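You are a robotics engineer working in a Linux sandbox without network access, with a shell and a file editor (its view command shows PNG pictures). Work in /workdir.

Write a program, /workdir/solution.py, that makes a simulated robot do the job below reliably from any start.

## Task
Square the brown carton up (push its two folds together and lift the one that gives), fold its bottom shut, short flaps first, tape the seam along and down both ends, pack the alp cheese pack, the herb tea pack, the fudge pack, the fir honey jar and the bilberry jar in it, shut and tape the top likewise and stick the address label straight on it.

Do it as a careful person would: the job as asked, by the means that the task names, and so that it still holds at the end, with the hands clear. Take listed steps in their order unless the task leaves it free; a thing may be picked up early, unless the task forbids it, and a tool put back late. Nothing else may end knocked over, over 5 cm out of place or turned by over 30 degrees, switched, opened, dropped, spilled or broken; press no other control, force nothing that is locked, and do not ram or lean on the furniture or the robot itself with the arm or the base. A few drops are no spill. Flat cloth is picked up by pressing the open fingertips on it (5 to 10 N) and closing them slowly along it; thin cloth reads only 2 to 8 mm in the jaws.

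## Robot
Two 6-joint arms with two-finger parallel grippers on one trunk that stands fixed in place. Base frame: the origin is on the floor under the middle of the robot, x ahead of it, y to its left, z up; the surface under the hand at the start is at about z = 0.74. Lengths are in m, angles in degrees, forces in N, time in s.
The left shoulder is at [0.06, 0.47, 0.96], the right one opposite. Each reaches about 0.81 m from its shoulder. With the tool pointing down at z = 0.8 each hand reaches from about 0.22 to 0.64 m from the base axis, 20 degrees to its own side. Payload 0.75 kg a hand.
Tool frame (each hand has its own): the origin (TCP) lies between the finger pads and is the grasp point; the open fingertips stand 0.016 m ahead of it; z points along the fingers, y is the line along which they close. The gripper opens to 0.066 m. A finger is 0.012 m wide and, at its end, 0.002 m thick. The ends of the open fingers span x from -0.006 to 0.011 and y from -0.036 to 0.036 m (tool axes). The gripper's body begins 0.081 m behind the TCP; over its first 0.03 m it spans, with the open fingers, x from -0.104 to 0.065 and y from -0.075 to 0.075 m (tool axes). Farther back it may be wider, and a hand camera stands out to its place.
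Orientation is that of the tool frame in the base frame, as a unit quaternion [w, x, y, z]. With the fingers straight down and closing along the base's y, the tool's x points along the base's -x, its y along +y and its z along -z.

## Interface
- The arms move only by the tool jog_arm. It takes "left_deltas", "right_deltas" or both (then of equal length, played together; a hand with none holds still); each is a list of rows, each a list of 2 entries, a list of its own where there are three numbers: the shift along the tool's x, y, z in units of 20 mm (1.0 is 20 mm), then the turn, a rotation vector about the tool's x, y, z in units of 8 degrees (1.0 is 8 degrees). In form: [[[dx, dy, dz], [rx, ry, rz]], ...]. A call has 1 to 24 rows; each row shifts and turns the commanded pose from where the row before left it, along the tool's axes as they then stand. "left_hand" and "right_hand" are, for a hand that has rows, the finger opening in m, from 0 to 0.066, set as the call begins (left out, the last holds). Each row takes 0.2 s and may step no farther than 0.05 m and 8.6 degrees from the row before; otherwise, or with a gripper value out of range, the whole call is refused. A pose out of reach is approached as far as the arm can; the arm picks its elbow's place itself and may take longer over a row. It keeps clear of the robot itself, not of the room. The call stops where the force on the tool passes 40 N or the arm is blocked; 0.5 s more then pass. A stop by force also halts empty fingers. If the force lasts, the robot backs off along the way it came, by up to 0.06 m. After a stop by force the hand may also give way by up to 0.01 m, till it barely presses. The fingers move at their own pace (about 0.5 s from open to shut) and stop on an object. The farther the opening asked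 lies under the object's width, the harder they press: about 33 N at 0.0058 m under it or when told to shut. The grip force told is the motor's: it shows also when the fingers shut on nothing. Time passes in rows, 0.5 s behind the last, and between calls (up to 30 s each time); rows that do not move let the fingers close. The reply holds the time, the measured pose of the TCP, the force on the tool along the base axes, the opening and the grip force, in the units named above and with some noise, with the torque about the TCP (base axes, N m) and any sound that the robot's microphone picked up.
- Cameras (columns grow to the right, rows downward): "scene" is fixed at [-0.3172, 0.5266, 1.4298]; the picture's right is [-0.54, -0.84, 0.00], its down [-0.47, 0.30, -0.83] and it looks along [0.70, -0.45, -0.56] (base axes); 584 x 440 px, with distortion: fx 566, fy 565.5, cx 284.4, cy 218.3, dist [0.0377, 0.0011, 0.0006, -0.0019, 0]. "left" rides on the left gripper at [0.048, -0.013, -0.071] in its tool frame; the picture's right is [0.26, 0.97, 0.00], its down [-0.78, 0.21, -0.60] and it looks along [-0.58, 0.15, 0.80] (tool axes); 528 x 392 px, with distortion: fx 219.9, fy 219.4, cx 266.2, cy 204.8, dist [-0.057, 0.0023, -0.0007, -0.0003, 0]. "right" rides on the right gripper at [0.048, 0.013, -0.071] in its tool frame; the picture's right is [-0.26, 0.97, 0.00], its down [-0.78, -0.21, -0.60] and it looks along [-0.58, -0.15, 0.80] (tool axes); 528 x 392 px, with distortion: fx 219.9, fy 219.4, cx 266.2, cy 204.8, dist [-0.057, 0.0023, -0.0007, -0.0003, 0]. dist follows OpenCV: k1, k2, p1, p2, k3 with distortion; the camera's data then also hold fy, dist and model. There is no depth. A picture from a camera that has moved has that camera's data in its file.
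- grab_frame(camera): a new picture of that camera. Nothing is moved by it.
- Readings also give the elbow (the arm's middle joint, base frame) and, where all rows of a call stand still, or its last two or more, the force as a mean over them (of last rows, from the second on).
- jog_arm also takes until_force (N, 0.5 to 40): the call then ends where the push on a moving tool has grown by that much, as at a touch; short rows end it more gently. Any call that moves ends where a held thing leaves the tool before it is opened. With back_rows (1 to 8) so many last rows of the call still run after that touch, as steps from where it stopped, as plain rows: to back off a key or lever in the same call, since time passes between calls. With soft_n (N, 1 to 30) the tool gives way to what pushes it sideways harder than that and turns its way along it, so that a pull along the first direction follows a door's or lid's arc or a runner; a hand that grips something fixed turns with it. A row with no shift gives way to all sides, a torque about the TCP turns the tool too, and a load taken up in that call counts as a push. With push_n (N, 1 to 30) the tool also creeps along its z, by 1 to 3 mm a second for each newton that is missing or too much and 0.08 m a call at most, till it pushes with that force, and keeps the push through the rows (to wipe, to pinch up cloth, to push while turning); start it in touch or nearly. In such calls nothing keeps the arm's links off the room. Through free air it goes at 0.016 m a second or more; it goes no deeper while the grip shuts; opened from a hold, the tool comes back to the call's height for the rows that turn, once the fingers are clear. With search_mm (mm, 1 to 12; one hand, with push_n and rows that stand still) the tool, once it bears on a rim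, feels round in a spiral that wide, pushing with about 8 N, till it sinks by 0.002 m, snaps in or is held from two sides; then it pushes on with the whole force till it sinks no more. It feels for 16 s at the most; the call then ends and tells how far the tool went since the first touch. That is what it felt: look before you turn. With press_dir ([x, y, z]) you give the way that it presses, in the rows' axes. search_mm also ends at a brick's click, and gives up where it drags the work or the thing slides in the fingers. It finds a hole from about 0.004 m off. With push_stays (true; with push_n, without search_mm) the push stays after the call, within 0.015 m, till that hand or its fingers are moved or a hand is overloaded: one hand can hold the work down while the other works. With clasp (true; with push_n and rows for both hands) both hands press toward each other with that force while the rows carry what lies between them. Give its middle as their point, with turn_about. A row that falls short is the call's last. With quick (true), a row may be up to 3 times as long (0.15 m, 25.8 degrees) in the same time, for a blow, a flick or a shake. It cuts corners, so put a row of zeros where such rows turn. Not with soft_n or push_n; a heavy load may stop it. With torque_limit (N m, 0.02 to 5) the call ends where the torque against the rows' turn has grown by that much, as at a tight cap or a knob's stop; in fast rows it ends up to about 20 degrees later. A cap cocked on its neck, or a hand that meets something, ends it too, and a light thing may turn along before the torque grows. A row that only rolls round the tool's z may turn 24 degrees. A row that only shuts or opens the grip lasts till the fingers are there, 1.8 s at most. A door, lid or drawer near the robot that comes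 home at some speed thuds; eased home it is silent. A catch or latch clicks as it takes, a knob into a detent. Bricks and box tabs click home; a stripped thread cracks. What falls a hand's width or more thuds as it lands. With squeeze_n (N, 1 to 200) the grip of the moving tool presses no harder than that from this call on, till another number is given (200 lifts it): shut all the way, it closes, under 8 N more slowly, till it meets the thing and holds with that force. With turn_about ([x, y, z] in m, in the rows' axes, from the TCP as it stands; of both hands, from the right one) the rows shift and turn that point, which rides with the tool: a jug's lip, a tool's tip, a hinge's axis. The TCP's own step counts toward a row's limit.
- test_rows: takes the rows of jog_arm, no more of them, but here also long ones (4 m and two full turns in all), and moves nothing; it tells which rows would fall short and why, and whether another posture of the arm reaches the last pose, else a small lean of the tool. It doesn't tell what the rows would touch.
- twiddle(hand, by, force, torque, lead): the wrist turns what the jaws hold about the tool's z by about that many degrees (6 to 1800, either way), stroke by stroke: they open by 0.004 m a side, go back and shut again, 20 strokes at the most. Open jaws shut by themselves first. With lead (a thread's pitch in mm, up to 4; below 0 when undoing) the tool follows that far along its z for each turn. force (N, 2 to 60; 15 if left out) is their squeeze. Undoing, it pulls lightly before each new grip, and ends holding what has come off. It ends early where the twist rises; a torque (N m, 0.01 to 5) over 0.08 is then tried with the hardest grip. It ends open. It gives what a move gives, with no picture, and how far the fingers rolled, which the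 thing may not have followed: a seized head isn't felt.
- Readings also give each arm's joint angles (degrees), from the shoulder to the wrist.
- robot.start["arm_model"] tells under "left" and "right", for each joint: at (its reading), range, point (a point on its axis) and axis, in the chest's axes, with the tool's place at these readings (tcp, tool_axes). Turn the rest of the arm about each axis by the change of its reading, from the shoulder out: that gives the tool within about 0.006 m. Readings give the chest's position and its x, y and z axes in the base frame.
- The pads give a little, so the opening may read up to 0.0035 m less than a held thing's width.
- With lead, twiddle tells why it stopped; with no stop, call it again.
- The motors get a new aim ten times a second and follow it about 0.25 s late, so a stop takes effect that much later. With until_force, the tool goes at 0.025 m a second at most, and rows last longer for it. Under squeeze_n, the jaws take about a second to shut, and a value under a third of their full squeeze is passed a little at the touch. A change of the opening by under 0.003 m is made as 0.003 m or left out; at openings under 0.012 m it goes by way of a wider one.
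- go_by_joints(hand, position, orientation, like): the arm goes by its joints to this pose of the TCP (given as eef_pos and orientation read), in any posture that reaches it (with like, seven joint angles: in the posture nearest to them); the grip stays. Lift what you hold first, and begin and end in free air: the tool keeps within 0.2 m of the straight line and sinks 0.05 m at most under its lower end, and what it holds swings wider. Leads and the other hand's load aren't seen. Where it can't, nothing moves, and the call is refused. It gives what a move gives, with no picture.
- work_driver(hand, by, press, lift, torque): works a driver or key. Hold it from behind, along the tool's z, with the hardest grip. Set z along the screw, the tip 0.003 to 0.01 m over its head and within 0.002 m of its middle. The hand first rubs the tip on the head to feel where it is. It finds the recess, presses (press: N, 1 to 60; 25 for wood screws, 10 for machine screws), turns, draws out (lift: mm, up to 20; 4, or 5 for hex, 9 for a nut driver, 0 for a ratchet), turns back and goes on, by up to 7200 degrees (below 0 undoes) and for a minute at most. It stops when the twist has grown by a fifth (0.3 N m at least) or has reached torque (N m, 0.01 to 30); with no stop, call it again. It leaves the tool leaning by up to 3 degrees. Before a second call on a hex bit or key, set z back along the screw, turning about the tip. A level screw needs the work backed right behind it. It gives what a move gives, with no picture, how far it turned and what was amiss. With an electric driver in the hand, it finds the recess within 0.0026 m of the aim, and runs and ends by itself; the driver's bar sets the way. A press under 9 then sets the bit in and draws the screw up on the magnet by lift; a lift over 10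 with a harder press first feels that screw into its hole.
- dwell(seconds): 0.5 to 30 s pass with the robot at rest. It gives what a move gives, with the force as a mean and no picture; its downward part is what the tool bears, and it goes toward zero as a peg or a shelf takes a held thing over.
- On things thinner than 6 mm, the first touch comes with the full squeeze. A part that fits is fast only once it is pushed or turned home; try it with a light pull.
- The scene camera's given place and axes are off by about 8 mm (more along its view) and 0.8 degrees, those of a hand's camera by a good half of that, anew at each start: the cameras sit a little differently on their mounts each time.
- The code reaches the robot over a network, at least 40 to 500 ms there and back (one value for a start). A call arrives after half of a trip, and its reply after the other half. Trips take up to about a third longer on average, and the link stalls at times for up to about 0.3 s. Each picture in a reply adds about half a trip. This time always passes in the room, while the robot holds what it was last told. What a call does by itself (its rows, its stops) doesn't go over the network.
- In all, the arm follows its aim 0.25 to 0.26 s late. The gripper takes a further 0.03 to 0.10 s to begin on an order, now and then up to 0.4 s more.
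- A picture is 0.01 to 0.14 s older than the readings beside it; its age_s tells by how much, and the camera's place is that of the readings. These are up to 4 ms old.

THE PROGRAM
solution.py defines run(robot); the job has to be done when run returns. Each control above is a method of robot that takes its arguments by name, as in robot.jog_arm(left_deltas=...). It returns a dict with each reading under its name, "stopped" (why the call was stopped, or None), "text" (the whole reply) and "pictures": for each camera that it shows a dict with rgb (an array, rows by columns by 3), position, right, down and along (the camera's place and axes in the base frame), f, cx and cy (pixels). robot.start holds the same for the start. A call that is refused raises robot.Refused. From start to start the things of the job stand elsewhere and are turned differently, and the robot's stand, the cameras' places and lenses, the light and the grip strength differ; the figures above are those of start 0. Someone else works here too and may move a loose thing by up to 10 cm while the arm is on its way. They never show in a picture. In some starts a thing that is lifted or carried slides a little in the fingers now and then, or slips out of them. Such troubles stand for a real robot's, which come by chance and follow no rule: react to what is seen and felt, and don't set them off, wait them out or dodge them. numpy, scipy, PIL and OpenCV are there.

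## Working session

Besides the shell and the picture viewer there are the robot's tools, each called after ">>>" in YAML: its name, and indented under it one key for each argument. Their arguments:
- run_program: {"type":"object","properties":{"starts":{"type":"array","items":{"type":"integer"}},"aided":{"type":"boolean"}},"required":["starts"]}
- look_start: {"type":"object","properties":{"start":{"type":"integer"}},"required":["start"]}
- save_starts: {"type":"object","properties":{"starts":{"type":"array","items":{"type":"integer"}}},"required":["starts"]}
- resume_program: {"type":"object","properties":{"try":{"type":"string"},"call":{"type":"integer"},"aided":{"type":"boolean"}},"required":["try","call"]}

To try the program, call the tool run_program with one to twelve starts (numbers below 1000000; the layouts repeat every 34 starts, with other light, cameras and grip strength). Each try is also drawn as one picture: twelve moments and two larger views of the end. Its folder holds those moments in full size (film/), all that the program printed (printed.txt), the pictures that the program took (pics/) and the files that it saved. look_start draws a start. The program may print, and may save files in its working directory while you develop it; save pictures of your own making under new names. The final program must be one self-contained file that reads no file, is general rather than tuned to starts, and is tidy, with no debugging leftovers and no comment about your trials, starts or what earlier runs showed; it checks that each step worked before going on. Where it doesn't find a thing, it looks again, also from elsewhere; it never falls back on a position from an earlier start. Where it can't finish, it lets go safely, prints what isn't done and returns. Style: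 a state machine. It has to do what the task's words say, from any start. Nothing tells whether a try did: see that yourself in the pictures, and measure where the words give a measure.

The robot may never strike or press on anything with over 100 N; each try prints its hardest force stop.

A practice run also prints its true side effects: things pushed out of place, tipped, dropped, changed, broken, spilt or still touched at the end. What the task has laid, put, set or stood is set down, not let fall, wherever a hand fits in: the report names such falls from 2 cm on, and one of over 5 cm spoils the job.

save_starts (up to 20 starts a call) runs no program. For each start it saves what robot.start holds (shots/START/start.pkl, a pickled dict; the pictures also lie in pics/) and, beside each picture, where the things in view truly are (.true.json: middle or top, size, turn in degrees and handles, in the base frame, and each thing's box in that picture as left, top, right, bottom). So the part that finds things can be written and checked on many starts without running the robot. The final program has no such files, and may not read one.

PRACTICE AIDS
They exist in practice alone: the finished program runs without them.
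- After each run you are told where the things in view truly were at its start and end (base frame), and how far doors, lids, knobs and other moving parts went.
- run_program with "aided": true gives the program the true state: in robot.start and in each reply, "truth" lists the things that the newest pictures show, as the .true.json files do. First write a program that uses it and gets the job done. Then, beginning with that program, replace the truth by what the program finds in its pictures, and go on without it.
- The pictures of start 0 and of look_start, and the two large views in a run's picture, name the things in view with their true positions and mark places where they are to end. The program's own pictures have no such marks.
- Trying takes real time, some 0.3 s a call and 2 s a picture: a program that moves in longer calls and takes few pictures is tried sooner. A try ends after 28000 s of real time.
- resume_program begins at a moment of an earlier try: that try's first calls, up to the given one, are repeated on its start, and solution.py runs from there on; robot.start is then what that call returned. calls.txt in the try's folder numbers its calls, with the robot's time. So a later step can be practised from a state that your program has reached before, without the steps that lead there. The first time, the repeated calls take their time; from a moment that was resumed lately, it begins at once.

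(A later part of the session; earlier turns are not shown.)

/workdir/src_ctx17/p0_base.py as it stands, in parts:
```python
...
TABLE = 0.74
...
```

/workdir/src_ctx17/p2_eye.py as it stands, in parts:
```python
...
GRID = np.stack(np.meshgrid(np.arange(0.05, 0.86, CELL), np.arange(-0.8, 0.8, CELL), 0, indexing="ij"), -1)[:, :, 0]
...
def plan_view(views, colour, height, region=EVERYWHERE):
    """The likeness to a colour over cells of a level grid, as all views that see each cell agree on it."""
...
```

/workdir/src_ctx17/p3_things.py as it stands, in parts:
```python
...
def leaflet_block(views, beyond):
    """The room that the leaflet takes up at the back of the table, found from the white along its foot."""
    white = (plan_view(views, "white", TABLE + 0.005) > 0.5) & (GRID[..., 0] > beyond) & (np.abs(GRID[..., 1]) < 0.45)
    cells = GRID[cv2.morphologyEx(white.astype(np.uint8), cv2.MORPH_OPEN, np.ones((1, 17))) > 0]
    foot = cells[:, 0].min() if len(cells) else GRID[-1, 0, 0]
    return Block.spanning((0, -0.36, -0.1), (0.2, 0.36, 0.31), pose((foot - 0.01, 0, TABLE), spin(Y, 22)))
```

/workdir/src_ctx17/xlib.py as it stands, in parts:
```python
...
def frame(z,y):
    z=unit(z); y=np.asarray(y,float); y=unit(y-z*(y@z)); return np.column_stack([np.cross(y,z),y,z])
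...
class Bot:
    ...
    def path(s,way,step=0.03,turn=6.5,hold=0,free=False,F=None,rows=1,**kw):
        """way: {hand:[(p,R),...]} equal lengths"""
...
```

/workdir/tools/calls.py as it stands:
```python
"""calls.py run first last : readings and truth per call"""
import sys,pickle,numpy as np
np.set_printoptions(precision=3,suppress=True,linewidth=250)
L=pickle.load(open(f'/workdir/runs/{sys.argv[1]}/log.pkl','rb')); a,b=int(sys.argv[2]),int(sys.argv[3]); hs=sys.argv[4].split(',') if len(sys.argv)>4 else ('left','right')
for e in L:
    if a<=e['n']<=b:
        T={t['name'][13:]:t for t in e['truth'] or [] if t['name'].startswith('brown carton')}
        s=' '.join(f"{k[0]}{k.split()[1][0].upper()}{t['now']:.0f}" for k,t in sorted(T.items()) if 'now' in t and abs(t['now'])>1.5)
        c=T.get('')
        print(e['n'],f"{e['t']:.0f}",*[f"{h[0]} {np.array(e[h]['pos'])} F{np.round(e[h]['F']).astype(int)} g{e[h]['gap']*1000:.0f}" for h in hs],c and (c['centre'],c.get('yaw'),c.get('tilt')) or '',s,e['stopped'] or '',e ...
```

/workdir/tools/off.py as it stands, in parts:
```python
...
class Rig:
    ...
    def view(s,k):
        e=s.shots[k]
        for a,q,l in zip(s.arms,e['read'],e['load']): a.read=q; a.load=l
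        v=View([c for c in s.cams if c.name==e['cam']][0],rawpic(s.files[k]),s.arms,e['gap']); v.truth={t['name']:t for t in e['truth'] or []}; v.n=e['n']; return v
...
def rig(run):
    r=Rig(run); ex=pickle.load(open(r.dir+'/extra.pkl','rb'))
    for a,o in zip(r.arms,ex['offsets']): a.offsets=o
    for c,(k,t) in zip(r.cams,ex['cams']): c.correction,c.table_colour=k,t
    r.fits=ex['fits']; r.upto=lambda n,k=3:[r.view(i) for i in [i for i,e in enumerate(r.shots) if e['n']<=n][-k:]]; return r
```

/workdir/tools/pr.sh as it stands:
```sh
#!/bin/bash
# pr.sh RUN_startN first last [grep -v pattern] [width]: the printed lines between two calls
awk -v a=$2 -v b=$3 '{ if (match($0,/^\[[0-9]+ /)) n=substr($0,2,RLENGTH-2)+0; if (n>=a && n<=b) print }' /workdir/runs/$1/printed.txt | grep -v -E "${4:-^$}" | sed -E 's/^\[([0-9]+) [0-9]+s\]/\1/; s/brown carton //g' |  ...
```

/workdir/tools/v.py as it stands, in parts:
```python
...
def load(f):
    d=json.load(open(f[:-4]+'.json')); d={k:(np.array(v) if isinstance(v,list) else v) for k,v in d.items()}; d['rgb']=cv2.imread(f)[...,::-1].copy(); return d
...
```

View /workdir/tmp/m.png

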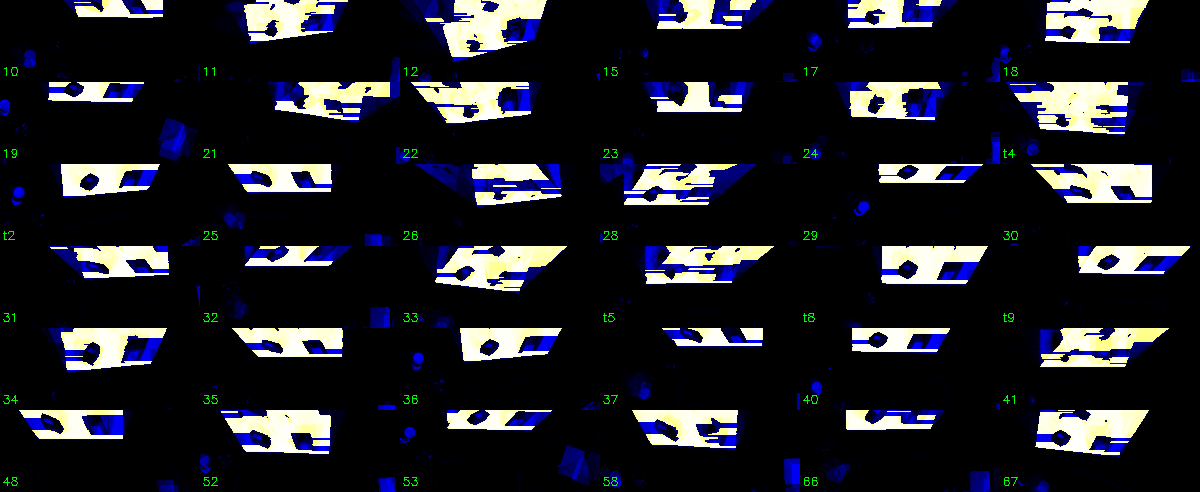

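```bash
cd /workdir && cat > tmp/a3.py <<'E'
exec(open('/workdir/tools/off.py').read())
run='079_start53'
r=rig(run); ks=[k for k,e in enumerate(r.shots) if e['n']<=40]; views=[r.view(k) for k in ks]
plan=plan_view(views, "white", TABLE + 0.005)
white = (plan > 0.5) & (GRID[..., 0] > 0.567) & (np.abs(GRID[..., 1]) < 0.45)
cells = GRID[cv2.morphologyEx(white.astype(np.uint8), cv2.MORPH_OPEN, np.ones((1, 17))) > 0]
print(cells[cells[:,0]<0.7][[0,-1]], leaflet_block(views,0.567).frame[:3,3])
E
python3 tmp/a3.py; bash tools/pr.sh 079_start66 60 216 '^$' 200 | head -90
```

```text
[[ 0.57  -0.425  0.   ]
 [ 0.57  -0.345  0.   ]] [0.692 0.    0.8  ]
61 thing tape gun [0.674 -0.316 5.105] ([0.522, -0.278, 0.769], 5.0)
65 confirm carton [-0.001 0 ] 0.87 139
79 flat [0.443 0.038 17.102] 0.91
79 square
79 dict_values([(-0.025, 35, 20, 180), (-0.018, 0, 0, 0)])
83 confirm carton [0.001 -0.001] 0.88 213
90 table [0 0 0.001] [0 0 0]
93 stuck [-11 11.1 21 ]
95 right high -0.001178622167523291
97 ahead 0.0007828797871162699 -0.003169412936663773 [0.484 -0.134 0.76 ]
101 lag -0.0002 30.9
107 press 6 [6 0.7 6 ]
108 press 9 [6.1 0.8 11 ]
114 true_up
118 box [0.345 0.109 0.828] az 108 sh 83 [-0 0 0 -0] sup 0.32 | true [0.424 0.042 0.761] az 110 up -0.14 bW152 lW28 rW28
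118 box [0.348 0.108 0.828] az 108 sh 83 [-0 0 0 -0] sup 0.32 | true [0.424 0.042 0.761] az 110 up -0.14 bW152 lW28 rW28
118 flat [0.453 0.081 26.589] 0.29
118 box [0.438 0.073 0.767] az 113 sh 17 [-0 0 -0 0] sup 0.36 | true [0.424 0.042 0.761] az 110 up -0.14 bW152 lW28 rW28
118 box [0.427 0.07 0.78 ] az 110 sh 26 [0 -0 -0 -0] sup 0.68 | true [0.424 0.042 0.761] az 110 up -0.14 bW152 lW28 rW28
118 box [0.42 0.067 0.785] az 110 sh 30 [0 1 -1 0] sup 0.92 | true [0.424 0.042 0.761] az 110 up -0.14 bW152 lW28 rW28
118 box [0.42 0.067 0.785] az 110 sh 30 [1 1 -1 0] sup 0.93 | true [0.424 0.042 0.761] az 110 up -0.14 bW152 lW28 rW28
While trying to make its walls stay square: the walls have sunk back.
118 TROUBLE [('true_up', 1755)]
122 make_room
125 thing tape gun [0.673 -0.315 5.145] ([0.522, -0.278, 0.769], 5.0)
129 box [0.419 0.066 0.784] az 110 sh 29 [-0 0 -0 0] sup 0.90 | true [0.424 0.042 0.761] az 110 up -0.14 bW152 lW28 rW28
129 box [0.419 0.066 0.784] az 110 sh 29 [-0 1 -0 0] sup 0.91 | true [0.424 0.042 0.761] az 110 up -0.14 bW152 lW28 rW28
129 square
129 dict_values([(0, 35, 20, 0), (0, 0, 0, 0)])
134 confirm carton [0.001 0 ] 0.75 206
137 stuck [-12.4 12.4 24.6]
140 stuck [-10.8 10.7 17.7]
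142 right high 0.0032005957551644038
145 stuck [-9.2 12.4 17 ]
148 ahead 0.004596655305185638 0.0032577138741161286 [0.474 -0.082 0.833]
154 press 6 [4.7 2.5 -0.5]
155 press 9 [3.3 1.9 0.6]
156 press 12 [3.2 0.6 0.6]
157 press 15 [2.2 0.6 1.9]
163 true_up
167 box [0.359 0.042 0.828] az 104 sh 85 [0 0 0 0] sup 0.22 | true [0.395 0.163 0.771] az 98 up -0.12 bW146 lW34 rW34
167 box [0.358 0.042 0.828] az 103 sh 84 [-0 0 -0 0] sup 0.21 | true [0.395 0.163 0.771] az 98 up -0.12 bW146 lW34 rW34
167 flat [0.432 0.205 24.319] 0.2
167 box [0.453 0.143 0.757] az 100 sh 10 [0 -0 -0 0] sup 0.34 | true [0.395 0.163 0.771] az 98 up -0.12 bW146 lW34 rW34
167 box [0.452 0.148 0.759] az 99 sh 11 [0 0 0 0] sup 0.36 | true [0.395 0.163 0.771] az 98 up -0.12 bW146 lW34 rW34
167 box [0.412 0.178 0.781] az 98 sh 27 [-0 0 -0 -0] sup 0.49 | true [0.395 0.163 0.771] az 98 up -0.12 bW146 lW34 rW34
167 box [0.402 0.182 0.787] az 98 sh 31 [-0 0 0 -0] sup 0.65 | true [0.395 0.163 0.771] az 98 up -0.12 bW146 lW34 rW34
167 box [0.379 0.16 0.802] az 59 sh 44 [-0 0 0 0] sup 0.20 | true [0.395 0.163 0.771] az 98 up -0.12 bW146 lW34 rW34
167 box [0.378 0.16 0.802] az 59 sh 44 [-0 0 0 -0] sup 0.23 | true [0.395 0.163 0.771] az 98 up -0.12 bW146 lW34 rW34
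167 box [0.357 0.124 0.82 ] az 99 sh 64 [0 0 0 0] sup 0.30 | true [0.395 0.163 0.771] az 98 up -0.12 bW146 lW34 rW34
167 box [0.357 0.126 0.819] az 98 sh 64 [0 0 0 0] sup 0.31 | true [0.395 0.163 0.771] az 98 up -0.12 bW146 lW34 rW34
While trying to make its walls stay square: the walls have sunk back.
167 TROUBLE [('true_up', 1755)]
171 make_room
174 thing tape gun [0.674 -0.316 5.105] ([0.522, -0.278, 0.769], 5.0)
178 box [0.395 0.186 0.791] az 98 sh 34 [0 0 -0 0] sup 0.88 | true [0.401 0.161 0.78 ] az 98 up 0.01 bW146 lW34 rW34
178 box [0.395 0.186 0.791] az 98 sh 34 [0 0 -0 0] sup 0.88 | true [0.401 0.161 0.78 ] az 98 up 0.01 bW146 lW34 rW34
178 square
While trying to square the carton up: the left arm has no way to get there.
178 TROUBLE [('square', 1657), ('choose', 1180), ('ranked', 1176)]
182 make_room
185 thing tape gun [0.674 -0.316 5.221] ([0.522, -0.278, 0.769], 5.0)
189 box [0.395 0.186 0.791] az 98 sh 34 [0 0 -0 0] sup 0.89 | true [0.401 0.161 0.78 ] az 98 up 0.01 bW146 lW34 rW34
189 box [0.395 0.186 0.791] az 98 sh 34 [0 1 -0 0] sup 0.89 | true [0.401 0.161 0.78 ] az 98 up 0.01 bW146 lW34 rW34
189 square
While trying to square the carton up: the left arm has no way to get there.
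189 TROUBLE [('square', 1657), ('choose', 1180), ('ranked', 1176)]
193 make_room
196 thing tape gun [0.674 -0.316 5.248] ([0.522, -0.278, 0.769], 5.0)
200 box [0.395 0.186 0.791] az 98 sh 34 [0 0 -0 0] sup 0.89 | true [0.401 0.161 0.78 ] az 98 up 0.01 bW146 lW34 rW34
200 box [0.395 0.186 0.791] az 98 sh 34 [0 0 -0 0] sup 0.89 | true [0.401 0.161 0.78 ] az 98 up 0.01 bW146 lW34 rW34
200 square
While trying to square the carton up: the left arm has no way to get there.
200 TROUBLE [('square', 1657), ('choose', 1180), ('ranked', 1176)]
204 make_room
207 thing tape gun [0.674 -0.316 5.22 ] ([0.522, -0.278, 0.769], 5.0)
211 box [0.395 0.186 0.791] az 98 sh 34 [0 0 0 0] sup 0.88 | true [0.401 0.161 0.78 ] az 98 up 0.01 bW146 lW34 rW34
211 box [0.395 0.185 0.791] az 98 sh 35 [0 1 0 0] sup 0.87 | true [0.401 0.161 0.78 ] az 98 up 0.01 bW146 lW34 rW34
211 square
While trying to square the carton up: the left arm has no way to get there.
211 TROUBLE [('square', 1657), ('choose', 1180), ('ranked', 1176)]
215 give_up
Giving up at the carton's bottom, with 0 of 5 goods packed. Not done: square the carton up, and all that follows it.
216 end
calls 216 real 524s cpu 48s
                                                                                                                                                                                                        
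```

View /workdir/runs/079_start66/film.png

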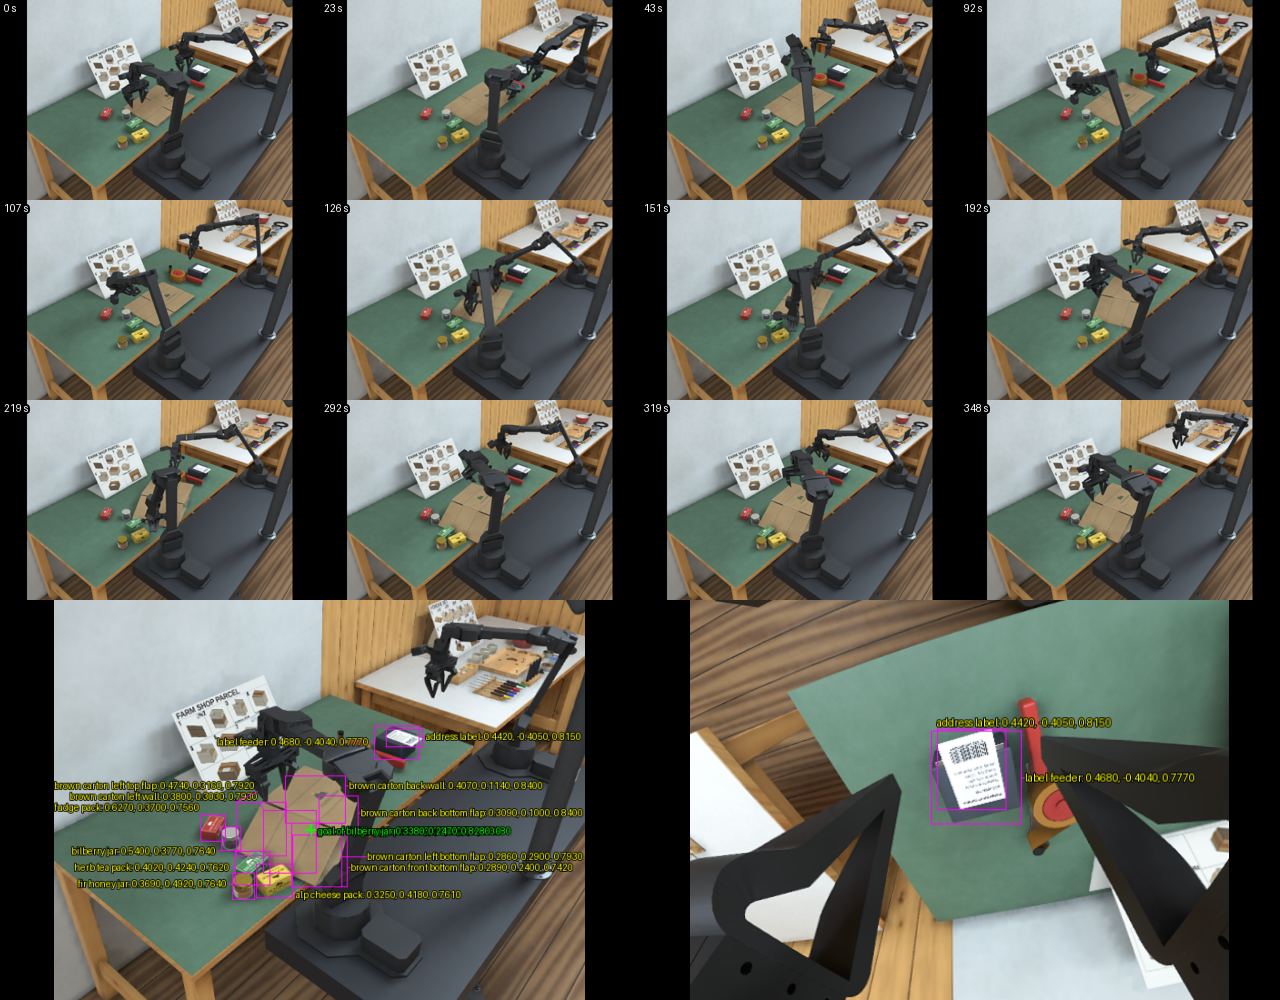

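```bash
cd /workdir && cat tools/track.py | head -30; python3 tools/track.py 079_start66 'brown carton' 97 116; python3 tools/calls.py 079_start66 100 114 left,right; python3 tools/track.py 079_start66 'brown carton' 146 164;  python3 tools/calls.py 079_start66 146 163 left,right
```

```text
"""track.py run name : where a thing truly was whenever that changed"""
import sys,pickle,numpy as np
L=pickle.load(open(f'/workdir/runs/{sys.argv[1]}/log.pkl','rb'))+pickle.load(open(f'/workdir/runs/{sys.argv[1]}/shots.pkl','rb')); last=None; out=[]
a,b=map(int,sys.argv[3:5]) if len(sys.argv)>3 else (0,9999)
for e in sorted(L,key=lambda e:e['n']):
    for t in e['truth'] or []:
        if t['name']==sys.argv[2] and a<=e['n']<=b:
            now=np.r_[t['centre'],t.get('yaw',0)/1000]
            if last is None or np.abs(now-last).max()>0.004: out.append(f"{e['n']}:{(now*1000).round().astype(int).tolist()}{' t%d'%t['tilt'] if t.get('tilt') else ''}".replace(', ',' ')); last=now
print(*out[:40])
97:[422 115 742 -72] 98:[424 111 744 -73] t1 104:[429 87 748 -73] t3 105:[438 55 749 -73] t4 106:[448 22 750 -73] t4 109:[433 56 772 -75] t12 110:[397 134 742 -70]
100 159 l [0.357 0.243 0.755] F[-6 16  0] g0 r [ 0.486 -0.139  0.809] F[  5 -16  -1] g66 ([0.427, 0.108, 0.744], -73.0, 1) bW165 lW15  
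101 161 l [0.356 0.243 0.754] F[-4 11  1] g0 r [ 0.481 -0.124  0.853] F[  6 -10   1] g66 ([0.426, 0.109, 0.744], -73.0, 1) bW149 lW31  
102 162 l [0.351 0.247 0.751] F[-2  5  1] g0 r [ 0.471 -0.105  0.882] F[ 3 -6  1] g66 ([0.421, 0.111, 0.743], -73.0, 0) bW138 lW42  
103 163 l [0.349 0.247 0.754] F[ 1  1 -7] g0 r [ 0.463 -0.079  0.909] F[ 2 -4  0] g66 ([0.421, 0.111, 0.745], -72.0, 1) bW124 lW56  
104 164 l [0.359 0.224 0.76 ] F[-4  6  1] g0 r [ 0.462 -0.078  0.925] F[ 6 -1  3] g66 ([0.429, 0.087, 0.748], -73.0, 3) bW111 lW69  
105 166 l [0.367 0.193 0.761] F[-3  7  2] g0 r [ 0.463 -0.087  0.936] F[6 1 4] g66 ([0.438, 0.055, 0.749], -73.0, 4) bW101 lW79  
106 167 l [0.378 0.16  0.762] F[-3  5  0] g0 r [ 0.465 -0.094  0.941] F[5 2 3] g66 ([0.448, 0.022, 0.75], -73.0, 4) bW91 lW89  
107 168 l [0.378 0.161 0.761] F[-1  1  0] g0 r [ 0.465 -0.098  0.941] F[6 1 6] g65 ([0.448, 0.022, 0.748], -73.0, 3) bW93 lW87  
108 170 l [0.378 0.161 0.761] F[-1  0  0] g0 r [ 0.465 -0.099  0.94 ] F[ 6  1 11] g65 ([0.448, 0.022, 0.748], -73.0, 3) bW94 lW86  
109 173 l [0.367 0.193 0.807] F[ 3  0 -4] g0 r [ 0.463 -0.101  0.937] F[ 1 -1  0] g66 ([0.433, 0.056, 0.772], -75.0, 12) bW99 lW81  
110 179 l [0.33  0.39  1.041] F[ 0 -2 -2] g0 r [ 0.462 -0.1    0.935] F[-1  0  1] g66 ([0.397, 0.134, 0.742], -70.0, 0) bW152 lW28  thud
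111 179 l [0.33  0.39  1.041] F[ 0  0 -1] g0 r [ 0.462 -0.1    0.935] F[-1  0  0] g66 ([0.397, 0.134, 0.742], -70.0, 0) bW152 lW28  
112 185 l [0.331 0.39  1.043] F[ 1 -1 -1] g0 r [0.419 0.036 0.864] F[-4 -5  1] g66 ([0.397, 0.134, 0.742], -70.0, 0) bW152 lW28  
113 188 l [0.331 0.39  1.044] F[ 2 -1 -1] g0 r [0.419 0.036 0.864] F[-3 -3  0] g66 ([0.397, 0.134, 0.742], -70.0, 0) bW152 lW28  
114 192 l [0.331 0.39  1.044] F[1 0 0] g0 r [ 0.467 -0.094  0.979] F[ 1  0 -2] g66 ([0.397, 0.134, 0.742], -70.0, 0) bW152 lW28  
146:[397 136 742 -70] 148:[400 131 742 -70] 149:[401 124 744 -71] t1 150:[397 123 749 -72] t3 151:[406 97 750 -72] t3 152:[415 67 755 -73] t5 153:[425 35 756 -74] t6 155:[426 37 752 -73] t4 157:[427 38 748 -73] t3 158:[410 73 773 -74] t13 159:[421 111 742 -76] 161:[387 248 742 -82] 163:[387 254 742 -82]
146 235 l [0.339 0.275 0.751] F[ 1 -2 -4] g0 r [ 0.476 -0.093  0.842] F[ 5  3 -1] g66 ([0.397, 0.136, 0.742], -70.0, 0) bW150 lW30 rW30  
147 237 l [0.344 0.271 0.753] F[-3  2  1] g0 r [ 0.478 -0.089  0.845] F[-5 -5  0] g66 ([0.4, 0.133, 0.742], -70.0, 0) bW148 lW32 rW32  
148 238 l [0.344 0.269 0.753] F[-2  2  0] g0 r [ 0.477 -0.086  0.845] F[-2 -3  1] g66 ([0.4, 0.131, 0.742], -70.0, 0) bW146 lW34 rW34  
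149 240 l [0.346 0.263 0.755] F[-1  1  2] g0 r [ 0.462 -0.062  0.874] F[ 0 -1 -2] g66 ([0.401, 0.124, 0.744], -71.0, 1) bW130 lW50 rW50  
150 241 l [0.344 0.263 0.759] F[ 2  0 -5] g0 r [ 0.455 -0.044  0.897] F[ 2 -2 -3] g66 ([0.397, 0.123, 0.749], -72.0, 3) bW122 lW58 rW58  
151 242 l [0.355 0.238 0.762] F[-3  3  2] g0 r [ 0.455 -0.046  0.91 ] F[ 4  0 -2] g66 ([0.406, 0.097, 0.75], -72.0, 3) bW108 lW72 rW72  
152 243 l [0.365 0.209 0.764] F[-3  4  1] g0 r [ 0.462 -0.057  0.923] F[ 6  4 -1] g66 ([0.415, 0.067, 0.755], -73.0, 5) bW100 lW80 rW80  
153 244 l [0.378 0.178 0.765] F[-3  4  1] g0 r [ 0.465 -0.064  0.929] F[ 6  2 -1] g66 ([0.425, 0.035, 0.756], -74.0, 6) bW90 lW90 rW90  
154 246 l [0.378 0.179 0.763] F[-1  1  0] g0 r [ 0.463 -0.066  0.925] F[5 2 0] g66 ([0.426, 0.036, 0.753], -74.0, 4) bW91 lW89 rW89  
155 248 l [0.378 0.18  0.762] F[0 2 0] g0 r [ 0.462 -0.069  0.922] F[3 2 1] g66 ([0.426, 0.037, 0.752], -73.0, 4) bW92 lW88 rW88  
156 249 l [0.377 0.18  0.762] F[-1  1  0] g0 r [ 0.46  -0.071  0.917] F[3 1 1] g66 ([0.427, 0.038, 0.749], -73.0, 3) bW92 lW88 rW88  
157 251 l [0.377 0.18  0.762] F[0 1 0] g0 r [ 0.459 -0.074  0.913] F[2 1 2] g66 ([0.427, 0.038, 0.748], -73.0, 3) bW92 lW88 rW88  
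158 254 l [0.364 0.213 0.807] F[ 2 -1 -6] g0 r [ 0.459 -0.074  0.912] F[ 1 -1  2] g66 ([0.41, 0.073, 0.773], -74.0, 13) bW100 lW80 rW80  
159 260 l [0.376 0.208 1.016] F[ 0 -1 -2] g0 r [ 0.458 -0.074  0.911] F[1 1 2] g66 ([0.421, 0.111, 0.742], -76.0, 0) bW121 lW59 rW59  
160 265 l [0.333 0.388 1.041] F[ 0  0 -2] g0 r [ 0.458 -0.074  0.91 ] F[ 0 -1  0] g66 ([0.42, 0.112, 0.742], -77.0, 0) bW121 rW59  
161 270 l [0.333 0.388 1.042] F[ 1 -1 -1] g0 r [0.416 0.061 0.864] F[-5 -7  2] g66 ([0.387, 0.248, 0.742], -82.0, 0) bW131 lW49 rW49  
162 274 l [0.333 0.388 1.043] F[1 0 0] g0 r [0.416 0.062 0.864] F[-4 -7  3] g66 ([0.387, 0.248, 0.742], -82.0, 0) bW131 lW49 rW49  
163 278 l [0.333 0.388 1.044] F[ 1 -1  0] g0 r [ 0.466 -0.062  0.974] F[ 1  1 -2] g66 ([0.387, 0.254, 0.742], -82.0, 0) bW146 lW34 rW34  
```

```bash
cd /workdir && cat tools/calls.py; cat > tmp/s1.py <<'E'
import sys,pickle,re,glob,os,numpy as np
for d in sorted(sum([glob.glob(f'/workdir/runs/{p}_start*') for p in sys.argv[1:]],[])):
    txt=open(d+'/printed.txt').read()
    L={e['n']:e for e in pickle.load(open(d+'/log.pkl','rb'))}
    pr=[(int(m[1]),int(m[2]),m[3]) for m in re.finditer(r'^(\d+) press (\d+) (\[.*\])',txt,re.M)]
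    last=[p for k,p in enumerate(pr) if k==len(pr)-1 or pr[k+1][0]!=p[0]+1]
    first=[p for k,p in enumerate(pr) if k==0 or pr[k-1][0]!=p[0]-1]
    for f,p in zip(first,last):
        out=[]
        for n in (f[0]-1,p[0],p[0]+1,p[0]+2):
            e=L[n]; T={t['name']:t for t in e['truth'] or []}
            c=T.get('brown carton',{})
            w=re.search(r'lW(\d+)',str(e.get('parts','')))
            out.append((n,c.get('centre'),c.get('tilt'),e))
        import subprocess
        rows=subprocess.run(['python3','tools/calls.py',os.path.basename(d),str(f[0]-1),str(p[0]+2),'right'],capture_output=True,text=True).stdout.strip().split('\n')
        rows=[rows[0]]+rows[-3:]
        s=[]
        for r in rows:
            m=re.search(r'\[\s*(\S+)\s+(\S+)\s+(\S+)\s*\] F\[\s*(\S+)\s+(\S+)\s+(\S+)\s*\].*\(\[(\S+), (\S+), (\S+)\], \S+, (\d+)\) bW(\d+)',r)
            s.append(f"z{float(m[3])*1000:.0f} F{m[6]:>2} y{float(m[8])*1000:4.0f} t{m[10]} s{180-int(m[11])}" if m else r[-40:])
        print(os.path.basename(d)[:3],os.path.basename(d)[9:].ljust(2),'p%2d'%p[1],' | '.join(s))
E
python3 tmp/s1.py 077 078 079
```

```text
"""calls.py run first last : readings and truth per call"""
import sys,pickle,numpy as np
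np.set_printoptions(precision=3,suppress=True,linewidth=250)
L=pickle.load(open(f'/workdir/runs/{sys.argv[1]}/log.pkl','rb')); a,b=int(sys.argv[2]),int(sys.argv[3]); hs=sys.argv[4].split(',') if len(sys.argv)>4 else ('left','right')
for e in L:
    if a<=e['n']<=b:
        T={t['name'][13:]:t for t in e['truth'] or [] if t['name'].startswith('brown carton')}
        s=' '.join(f"{k[0]}{k.split()[1][0].upper()}{t['now']:.0f}" for k,t in sorted(T.items()) if 'now' in t and abs(t['now'])>1.5)
        c=T.get('')
        print(e['n'],f"{e['t']:.0f}",*[f"{h[0]} {np.array(e[h]['pos'])} F{np.round(e[h]['F']).astype(int)} g{e[h]['gap']*1000:.0f}" for h in hs],c and (c['centre'],c.get('yaw'),c.get('tilt')) or '',s,e['stopped'] or '',e['heard'] or '')
```

```bash
cd /workdir && python3 tmp/s1.py 077 078 079 2>&1 | tail -50; grep -c press runs/079_start66/printed.txt; grep press runs/079_start66/printed.txt | head -3
```

```text
6
[107 168s] press 6 [6 0.7 6 ]
[108 170s] press 9 [6.1 0.8 11 ]
[154 246s] press 6 [4.7 2.5 -0.5]
```

```bash
cd /workdir && sed -i "s/r'^(\\\\d+) press (\\\\d+)/r'^\\\\[(\\\\d+) \\\\d+s\\\\] press (\\\\d+)/" tmp/s1.py && grep -n "finditer" tmp/s1.py && python3 tmp/s1.py 077 078 079 2>&1 | tail -50
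```

```text
5:    pr=[(int(m[1]),int(m[2]),m[3]) for m in re.finditer(r'^\[(\d+) \d+s\] press (\d+) (\[.*\])',txt,re.M)]
077 10 p 6 z952 F 4 y -14 t2 s86 | z952 F12 y -14 t0 s85 | z952 F13 y -14 t0 s84 | z952 F13 y -14 t0 s84
077 11 p 6 z937 F 3 y  -7 t2 s85 | z937 F10 y  -8 t2 s85 | z937 F11 y  -7 t0 s83 | z937 F12 y  -7 t0 s83
077 12 p 6 z950 F 5 y  -9 t3 s86 | z949 F10 y  -9 t2 s86 | z949 F11 y  -9 t0 s84 | z949 F10 y  -8 t0 s84
077 15 p 6 z948 F 4 y  -4 t2 s85 | z948 F10 y  -5 t2 s84 | z948 F 7 y  -4 t0 s82 | z948 F 6 y  -4 t0 s81
077 17 p15 z939 F-1 y -23 t4 s88 | z939 F15 y -22 t3 s86 | z939 F16 y -22 t0 s83 | z938 F14 y -22 t0 s83
077 19 p 9 z945 F 4 y  88 t2 s86 | z944 F13 y  88 t1 s82 | z943 F13 y  88 t0 s81 | z943 F11 y  88 t0 s81
077 21 p 6 z943 F 2 y -11 t3 s86 | z943 F10 y -11 t2 s85 | z943 F11 y -10 t0 s83 | z943 F11 y -10 t0 s83
077 22 p12 z948 F 4 y  48 t3 s87 | z946 F11 y  48 t3 s84 | z946 F10 y  48 t0 s81 | z946 F10 y  48 t0 s81
077 23 p12 z942 F 0 y  -5 t2 s84 | z941 F10 y  -2 t1 s82 | z941 F 9 y  -2 t0 s80 | z941 F 9 y  -2 t0 s80
077 24 p 6 z954 F 4 y  -5 t4 s88 | z953 F12 y  -6 t4 s87 | z953 F12 y  -6 t0 s83 | z953 F11 y  -5 t0 s83
077 4  p 9 z940 F 4 y  -7 t3 s86 | z939 F12 y  -7 t2 s84 | z938 F12 y  -7 t0 s82 | z938 F11 y  -7 t0 s81
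078 2  p 9 z944 F 3 y  39 t2 s87 | z943 F12 y  39 t2 s84 | z943 F10 y  39 t0 s82 | z943 F10 y  39 t0 s82
078 25 p12 z949 F-2 y  53 t2 s85 | z947 F13 y  54 t2 s82 | z947 F11 y  55 t0 s80 | z947 F11 y  55 t0 s80
078 26 p 6 z950 F 3 y  -4 t3 s86 | z949 F 9 y  -5 t3 s87 | z949 F11 y  -5 t0 s84 | z949 F12 y  -5 t0 s83
078 28 p 9 z942 F 4 y  51 t3 s85 | z941 F12 y  50 t2 s83 | z940 F12 y  50 t0 s80 | z941 F13 y  50 t0 s80
078 29 p 6 z953 F 2 y  -2 t1 s84 | z952 F11 y  -2 t0 s83 | z952 F10 y  -2 t0 s83 | z952 F11 y  -1 t0 s83
078 30 p 6 z951 F 4 y  -7 t3 s86 | z951 F12 y  -7 t3 s86 | z951 F12 y  -7 t0 s83 | z951 F11 y  -7 t0 s83
078 31 p 6 z941 F 4 y -23 t2 s87 | z940 F11 y -23 t0 s85 | z940 F13 y -23 t0 s85 | z940 F13 y -23 t0 s85
078 32 p12 z941 F 3 y  24 t3 s87 | z939 F11 y  23 t3 s84 | z939 F11 y  24 t0 s81 | z939 F10 y  24 t0 s81
078 33 p 9 z951 F 2 y  -2 t3 s86 | z949 F 9 y  -3 t3 s84 | z949 F 8 y  -2 t0 s81 | z949 F 9 y  -2 t0 s81
078 5  p 9 z942 F 3 y  48 t2 s86 | z940 F10 y  47 t1 s83 | z940 F11 y  47 t0 s81 | z940 F10 y  47 t0 s81
078 8  p 6 z952 F 3 y -13 t2 s86 | z951 F11 y -13 t1 s84 | z951 F10 y -13 t0 s83 | z951 F10 y -12 t0 s83
078 9  p 6 z950 F 4 y -23 t1 s87 | z950 F13 y -23 t0 s86 | z950 F12 y -22 t0 s86 | z950 F13 y -22 t0 s86
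079 34 p 6 z947 F 4 y -38 t1 s85 | z946 F11 y -37 t0 s84 | z946 F12 y -37 t0 s84 | z946 F11 y -37 t0 s84
079 35 p12 z942 F-1 y  -7 t4 s86 | z940 F 9 y  -7 t4 s84 | z940 F 8 y  -6 t0 s80 | z940 F10 y  -6 t0 s80
079 36 p 6 z944 F 3 y  39 t3 s89 | z944 F 9 y  38 t3 s88 | z944 F 7 y  39 t0 s85 | z944 F 6 y  39 t0 s84
079 37 p 6 z943 F 4 y -16 t1 s86 | z943 F12 y -15 t0 s85 | z943 F13 y -15 t0 s85 | z943 F12 y -15 t0 s85
079 40 p 6 z943 F 1 y  -2 t3 s86 | z942 F 9 y  -2 t2 s85 | z942 F10 y  -2 t0 s83 | z942 F10 y  -2 t0 s83
079 41 p12 z935 F 0 y  31 t3 s85 | z934 F13 y  31 t3 s84 | z933 F14 y  31 t0 s80 | z933 F12 y  32 t0 s80
079 48 p 9 z950 F 4 y 102 t2 s85 | z947 F13 y 102 t2 s83 | z947 F11 y 102 t0 s80 | z947 F11 y 102 t0 s80
079 52 p 6 z943 F 3 y  92 t2 s84 | z942 F 9 y  91 t1 s82 | z942 F 8 y  92 t0 s81 | z942 F 7 y  92 t0 s80
079 58 p 6 z954 F 1 y -10 t2 s85 | z953 F10 y -10 t2 s84 | z953 F12 y -10 t0 s82 | z953 F13 y -10 t0 s82
079 66 p 9 z941 F 3 y  22 t4 s89 | z940 F11 y  22 t3 s86 | z937 F 0 y  56 t12 s81 | z935 F 1 y 134 t0 s28
079 66 p15 z929 F-1 y  35 t6 s90 | z913 F 2 y  38 t3 s88 | z912 F 2 y  73 t13 s80 | z911 F 2 y 111 t0 s59
079 67 p 9 z951 F 2 y  -5 t2 s85 | z949 F12 y  -6 t1 s83 | z949 F12 y  -6 t0 s81 | z949 F11 y  -5 t0 s81
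```

```bash
cd /workdir && cat exp/j.py; cat tools/mk.sh; grep -n "^def \|^class " src/dev.py; sed -n '/^def drive/,$p' src/dev.py; cat tools/ed.py; cat tools/final.py; sed -n 1,25p src/p0_base.py
```

```text
def main(robot): drive(robot)
#!/bin/bash
cd /workdir; cat src/p[0-9]_*.py src/dev.py exp/$1.py > solution.py; python3 -m pyflakes solution.py 2>/dev/null | grep -v -e 'imported but unused' -e 'redefinition' | head; python3 -c "import ast;ast.parse(open('solution.py').read())"
5:class Tap:
24:class Dump(pickle.Pickler):
28:class Load(pickle.Unpickler):
32:def _body(s, robot): BODY[:] = [s]; _init(s, robot)
34:def run(robot):
40:def say(*a): print(f'[{TAP[0].n} {BODY[0].reply["time"]:.0f}s]',' '.join(' '.join(map(str,a)).split()).replace('[ ','[').replace('. ',' ').replace('.]',']'))
41:def wall(): return ([t['now'] for t in TAP[0].fresh if t['name'] in('brown carton left wall','brown carton right wall')]+[None])[0]
42:def true_box():
52:def found(s,views,*a):
57:def find(s,views,*a):
62:def drive(robot,resume=None,until='done',state=None,fix=None):
81:def true_carton(job):
91:def true_gun_frame(job):
97:def true_gun(job):
103:def mark(job): Dump(open(f'snap_{TAP[0].n}.pkl','wb')).dump(job); say('mark')
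104:def true_thing(job, thing):
108:def true_label(job):
def drive(robot,resume=None,until='done',state=None,fix=None):
    if resume:
        robot.n=resume[1]; job=Load(open(f'/workdir/runs/{resume[0]}/snap_{resume[1]}.pkl','rb')).load(); BODY[:]=[job.body]
        for a in job.arms:
            for k,v in Arm(a.name).__dict__.items(): a.__dict__.setdefault(k,v)
        if not hasattr(job,'fields'):
            st=pickle.load(open(f"/workdir/shots/{int(resume[0].split('start')[1])%34}/start.pkl",'rb')); b=Body.__new__(Body); b.left,b.right=b.arms=Arm('left'),Arm('right'); b.sounds=[]; b.note(st)
            job.fields={a:View(Camera(a.name,c),st['pictures'][a.name],[c],[OPEN]) for a,c in zip(job.arms,b.arms)}
        if state: job.state=state
        if fix: fix(job)
    else: job=Job(robot)
    for v in job.fields.values(): v.rgb=v.brightness=v.roughness=None
    try:
        while job.state not in(until,'done'):
            Dump(open(f'snap_{robot.n}.pkl','wb')).dump(job); say(job.state); job.step()
        Dump(open(f'snap_{robot.n}.pkl','wb')).dump(job); say('end')
    finally:
        pickle.dump(dict(fits=FITS,offsets=[a.offsets for a in job.arms],cams=[(c.correction,c.table_colour) for c in job.cameras.values()]),open('extra.pkl','wb'))
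    return job
def true_carton(job):
    T={t['name'][13:]:t for t in TAP[0].fresh or [] if t['name'].startswith('brown carton')}
    V={'back bottom flap':(-.056,0,.08675),'front bottom flap':(-.056,0,-.08675),'back top flap':(.056,0,.08675),'front top flap':(.056,0,-.08675),
       'left bottom flap':(-.052,.12175,0),'right bottom flap':(-.052,-.12175,0),'left top flap':(.052,.12175,0),'right top flap':(.052,-.12175,0)}
    P={'':(0,0,-.08675),'back wall':(0,0,.08675),'left wall':(0,.12175,0),'right wall':(0,-.12175,0)}
    a=[(V[k],T[k]['pivot']) for k in V if k in T]+[(P[k],T[k]['centre']) for k in P if k in T]
    if len(a)<3: return None
    m=np.array([x[0] for x in a]); w=np.array([x[1] for x in a]); R=Rotation.align_vectors(w-w.mean(0),m-m.mean(0))[0].as_matrix(); c=w.mean(0)-R@m.mean(0)
    x=R[:,1]*np.sign(R[:,1]@job.carton.frame[:3,0]); z=R[:,0]*np.sign(R[:,0]@job.carton.frame[:3,2])
    return pose(c,np.column_stack([x,np.cross(z,x),z]))
def true_gun_frame(job):
    t=[t for t in TAP[0].fresh or [] if t['name']=='red tape gun']
    if not t: return None
    t=t[0]; c=vec(*t['centre']); v=c-vec(*t['handles'][0]); y=-job.right.where[:3,1]
    R=Rotation.align_vectors([unit(v),y],[unit(vec(0.094,0.0163,0)),Y],weights=[10,1])[0].as_matrix()
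    return pose(c-R@vec(-0.141,0.051,0.029),R)
def true_gun(job):
    G,C=true_gun_frame(job),true_carton(job)
    if G is None or C is None: return 'unseen'
    b=within(job.carton.frame,carry(job.right.where@job.held,ROLLER))-TOP*Z
    fl=[round(t['now']) for t in TAP[0].fresh if 'flap' in t['name'] and t['name'][13:17] in('back','fron') and ('top' if job.upright else 'bottom') in t['name']]
    return f"true {((within(C,carry(G,ROLLER))-TOP*Z)*1000).round()} own {(b*1000).round()} box {(C[:3,3]*1000).round()} {azimuth(C[:3,0]):.0f} {min(fl+[99])} F {(job.body.force(job.right)@C[:3,:3]).round()} {(job.body.force(job.left)@C[:3,:3]).round()}"
def mark(job): Dump(open(f'snap_{TAP[0].n}.pkl','wb')).dump(job); say('mark')
def true_thing(job, thing):
    t=[t for t in (job.snap('left','right','scene') and 0 or TAP[0].truth.values()) if t['name']==thing.name and t['n']>TAP[0].n-3]; C=true_carton(job)
    if not t or C is None: return 'unseen'
    return f"{(within(C,vec(*t[0]['centre']))*1000).round()} yaw {wrap(t[0].get('yaw',0)-azimuth(C[:3,0]),180):.0f} box {(C[:3,3]*1000).round()} {azimuth(C[:3,0]):.0f} { {k:v for k,v in t[0].items() if k not in ('name','box','centre','yaw','n','size')} }"
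def true_label(job):
    t=[t for t in TAP[0].fresh or [] if t['name']=='address label']; C=true_carton(job)
    if C is None: C=job.carton.frame
    if not t: return 'unseen'
    return f"{((within(C,vec(*t[0]['centre']))-TOP*Z)*1000).round()} yaw {wrap(t[0].get('yaw',0)+90-azimuth(C[:3,0]),180):.0f} tilt {t[0].get('tilt')} {t[0].get('foot_top_z')}"
def rep(f,a,b):
    f='/workdir/src/'+f; s=open(f).read(); assert s.count(a)==1,(f,s.count(a),a[:60]); open(f,'w').write(s.replace(a,b))
def between(f,a,z,b):
    f='/workdir/src/'+f; s=open(f).read(); assert s.count(a)==1,(f,s.count(a),a[:60]); i=s.index(a); j=s.index(z,i+1) if z else len(s); open(f,'w').write(s[:i]+b+s[j:])
"""builds the final program: the sources without the development lines"""
import glob,re,sys
s=''.join(open(f).read() for f in sorted(glob.glob('/workdir/src/p[0-9]_*.py')))
s=''.join(l for l in s.splitlines(True) if not l.lstrip().startswith('say('))
s=re.sub(r'\n{4,}','\n\n\n',s)
assert 'say(' not in s and 'true_' not in s.replace('true_up','')
open(sys.argv[1] if len(sys.argv)>1 else '/workdir/solution.py','w').write(s); compile(s,'s','exec'); print(len(s.splitlines()),'lines')
"""Sets up a carton, packs it, tapes it shut and labels it, with two arms and their cameras.

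Lengths are in m, angles in degrees, forces in N. Poses are 4 x 4 matrices in the base frame.
"""
import itertools
from collections import Counter
from contextlib import suppress
from dataclasses import dataclass, field, replace

import cv2
import numpy as np
from scipy.ndimage import map_coordinates
from scipy.spatial.transform import Rotation

X, Y, Z = np.eye(3)
TABLE = 0.74


class Trouble(Exception):
    """A step did not go as it should. then names the state to go back to, unless that is the same one."""

    def __init__(self, message, then=None):
        super().__init__(message)
        self.then = then
```

```bash
cd /workdir && grep -h "While trying" runs/079_start{52,58,67,37,40,48}/printed.txt | cut -c1-260; bash tools/pr.sh 079_start67 350 392 '^$' 200; python3 tools/calls.py 079_start67 353 364 left | cut -c1-230
```

```text
While trying to place the carton for taping: the arm stopped: stopped in row 3 (left hand): the force on the tool passed its limit at 40 N (the readings are from after the stop); the commanded pose is now the measured one.
While trying to square the carton up: a finger missed its fold.
While trying to take up the goods: the arm stopped: stopped in row 6 (left hand): the held thing left the tool; the commanded pose is now the measured one.
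While trying to take up the goods: the arm stopped: stopped in row 8 (left hand): the held thing left the tool; the commanded pose is now the measured one.
While trying to take up the goods: the arm stopped: stopped in row 5 (left hand): the held thing left the tool; the commanded pose is now the measured one.
While trying to take up the goods: the arm stopped: stopped in row 6 (left hand): the held thing left the tool; the commanded pose is now the measured one.
While trying to take up the goods: the arm stopped: stopped in row 8 (left hand): the held thing left the tool; the commanded pose is now the measured one.
While trying to bring the goods within easy reach: the alp cheese pack has been moved.
While trying to place it for packing: the carton has been moved.
While trying to take up the tape gun: the arm stopped: stopped in row 8 (right hand): the held thing left the tool; the commanded pose is now the measured one.
While trying to take up the goods: the arm stopped: stopped in row 7 (left hand): the held thing left the tool; the commanded pose is now the measured one.
While trying to take up the goods: the arm stopped: stopped in row 7 (left hand): the held thing left the tool; the commanded pose is now the measured one.
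While trying to pack the goods: the arm stopped: stopped in row 6 (left hand): the held thing left the tool; the commanded pose is now the measured one.
While trying to take up the tape gun: the arm stopped: stopped in row 9 (right hand): the force on the tool passed its limit at 40 N (the readings are from after the stop); the commanded pose is now the measured one.
350 box [0.362 -0.025 0.798] az 152 sh 93 [-45 -45 -43 -43] sup 0.89 | true [0.362 -0.024 0.797] az 152 up 1.00 bT-46 bW92 fT-44 lT-47 lW88 rT-44 rW88
350 flaps [-46 -46 -43 -43]
350 box [0.363 -0.025 0.798] az 152 sh 93 [-46 -45 -43 -43] sup 0.89 | true [0.362 -0.024 0.797] az 152 up 1.00 bT-46 bW92 fT-44 lT-47 lW88 rT-44 rW88
350 pick
353 thing alp cheese pack [0.237 0.307 -11.818] ([0.239, 0.306, 0.761], 168.0)
353 alp cheese pack (0, 24, 0)
357 confirm alp cheese pack [-0 -0.001] 0.49 96
While trying to take up the goods: the arm stopped: stopped in row 8 (left hand): the held thing left the tool; the commanded pose is now the measured one.
361 TROUBLE [('pick', 2476), ('take', 2427), ('move', 435)]
365 pick
368 thing alp cheese pack [0.236 0.306 -11.645] ([0.239, 0.306, 0.761], 168.0)
368 alp cheese pack (0, 24, 0)
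372 confirm alp cheese pack [-0 -0] 0.5 94
While trying to take up the goods: the arm stopped: stopped in row 5 (left hand): the held thing left the tool; the commanded pose is now the measured one.
376 TROUBLE [('pick', 2476), ('take', 2427), ('move', 435)]
381 pick
384 thing alp cheese pack [0.235 0.307 -12.263] ([0.238, 0.308, 0.761], 167.0)
384 alp cheese pack (0, 24, 0)
388 confirm alp cheese pack [-0 0] 0.5 94
392 put
354 623 l [0.243 0.301 0.837] F[-4  2  0] g66 ([0.4, 0.054, 0.797], -28.0, 90) bT-46 fT-44 lB90 lT-47 lW88 rT-44 rW88  
358 626 l [0.24  0.301 0.777] F[ 2 -1  2] g66 ([0.4, 0.054, 0.797], -28.0, 90) bT-46 fT-44 lB90 lT-47 lW88 rT-44 rW88  
359 629 l [0.24  0.301 0.777] F[ 4 -2  7] g52 ([0.4, 0.054, 0.797], -28.0, 90) bT-46 fT-44 lB90 lT-47 lW88 rT-44 rW88  
360 630 l [0.24  0.301 0.777] F[ 4 -2  7] g52 ([0.4, 0.054, 0.797], -28.0, 90) bT-46 fT-44 lB90 lT-47 lW88 rT-44 rW88  
361 633 l [0.241 0.3   0.858] F[0 1 2] g29 ([0.4, 0.054, 0.797], -28.0, 90) bT-46 bW92 fT-44 lT-47 lW88 rT-44 rW88 stopped in row 8 (left hand): the held thing left the tool; the commanded pose is now the measured one 
362 635 l [0.241 0.299 0.858] F[0 0 0] g0 ([0.4, 0.054, 0.797], -28.0, 90) bT-46 bW92 fT-44 lT-47 lW88 rT-44 rW88  
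363 636 l [0.242 0.299 0.858] F[0 1 1] g0 ([0.4, 0.054, 0.797], -28.0, 90) bT-46 bW92 fT-44 lT-47 lW88 rT-44 rW88  
364 637 l [0.242 0.3   0.858] F[-1  1  0] g0 ([0.4, 0.054, 0.797], -28.0, 90) bT-46 bW92 fT-44 lT-47 lW88 rT-44 rW88  
```

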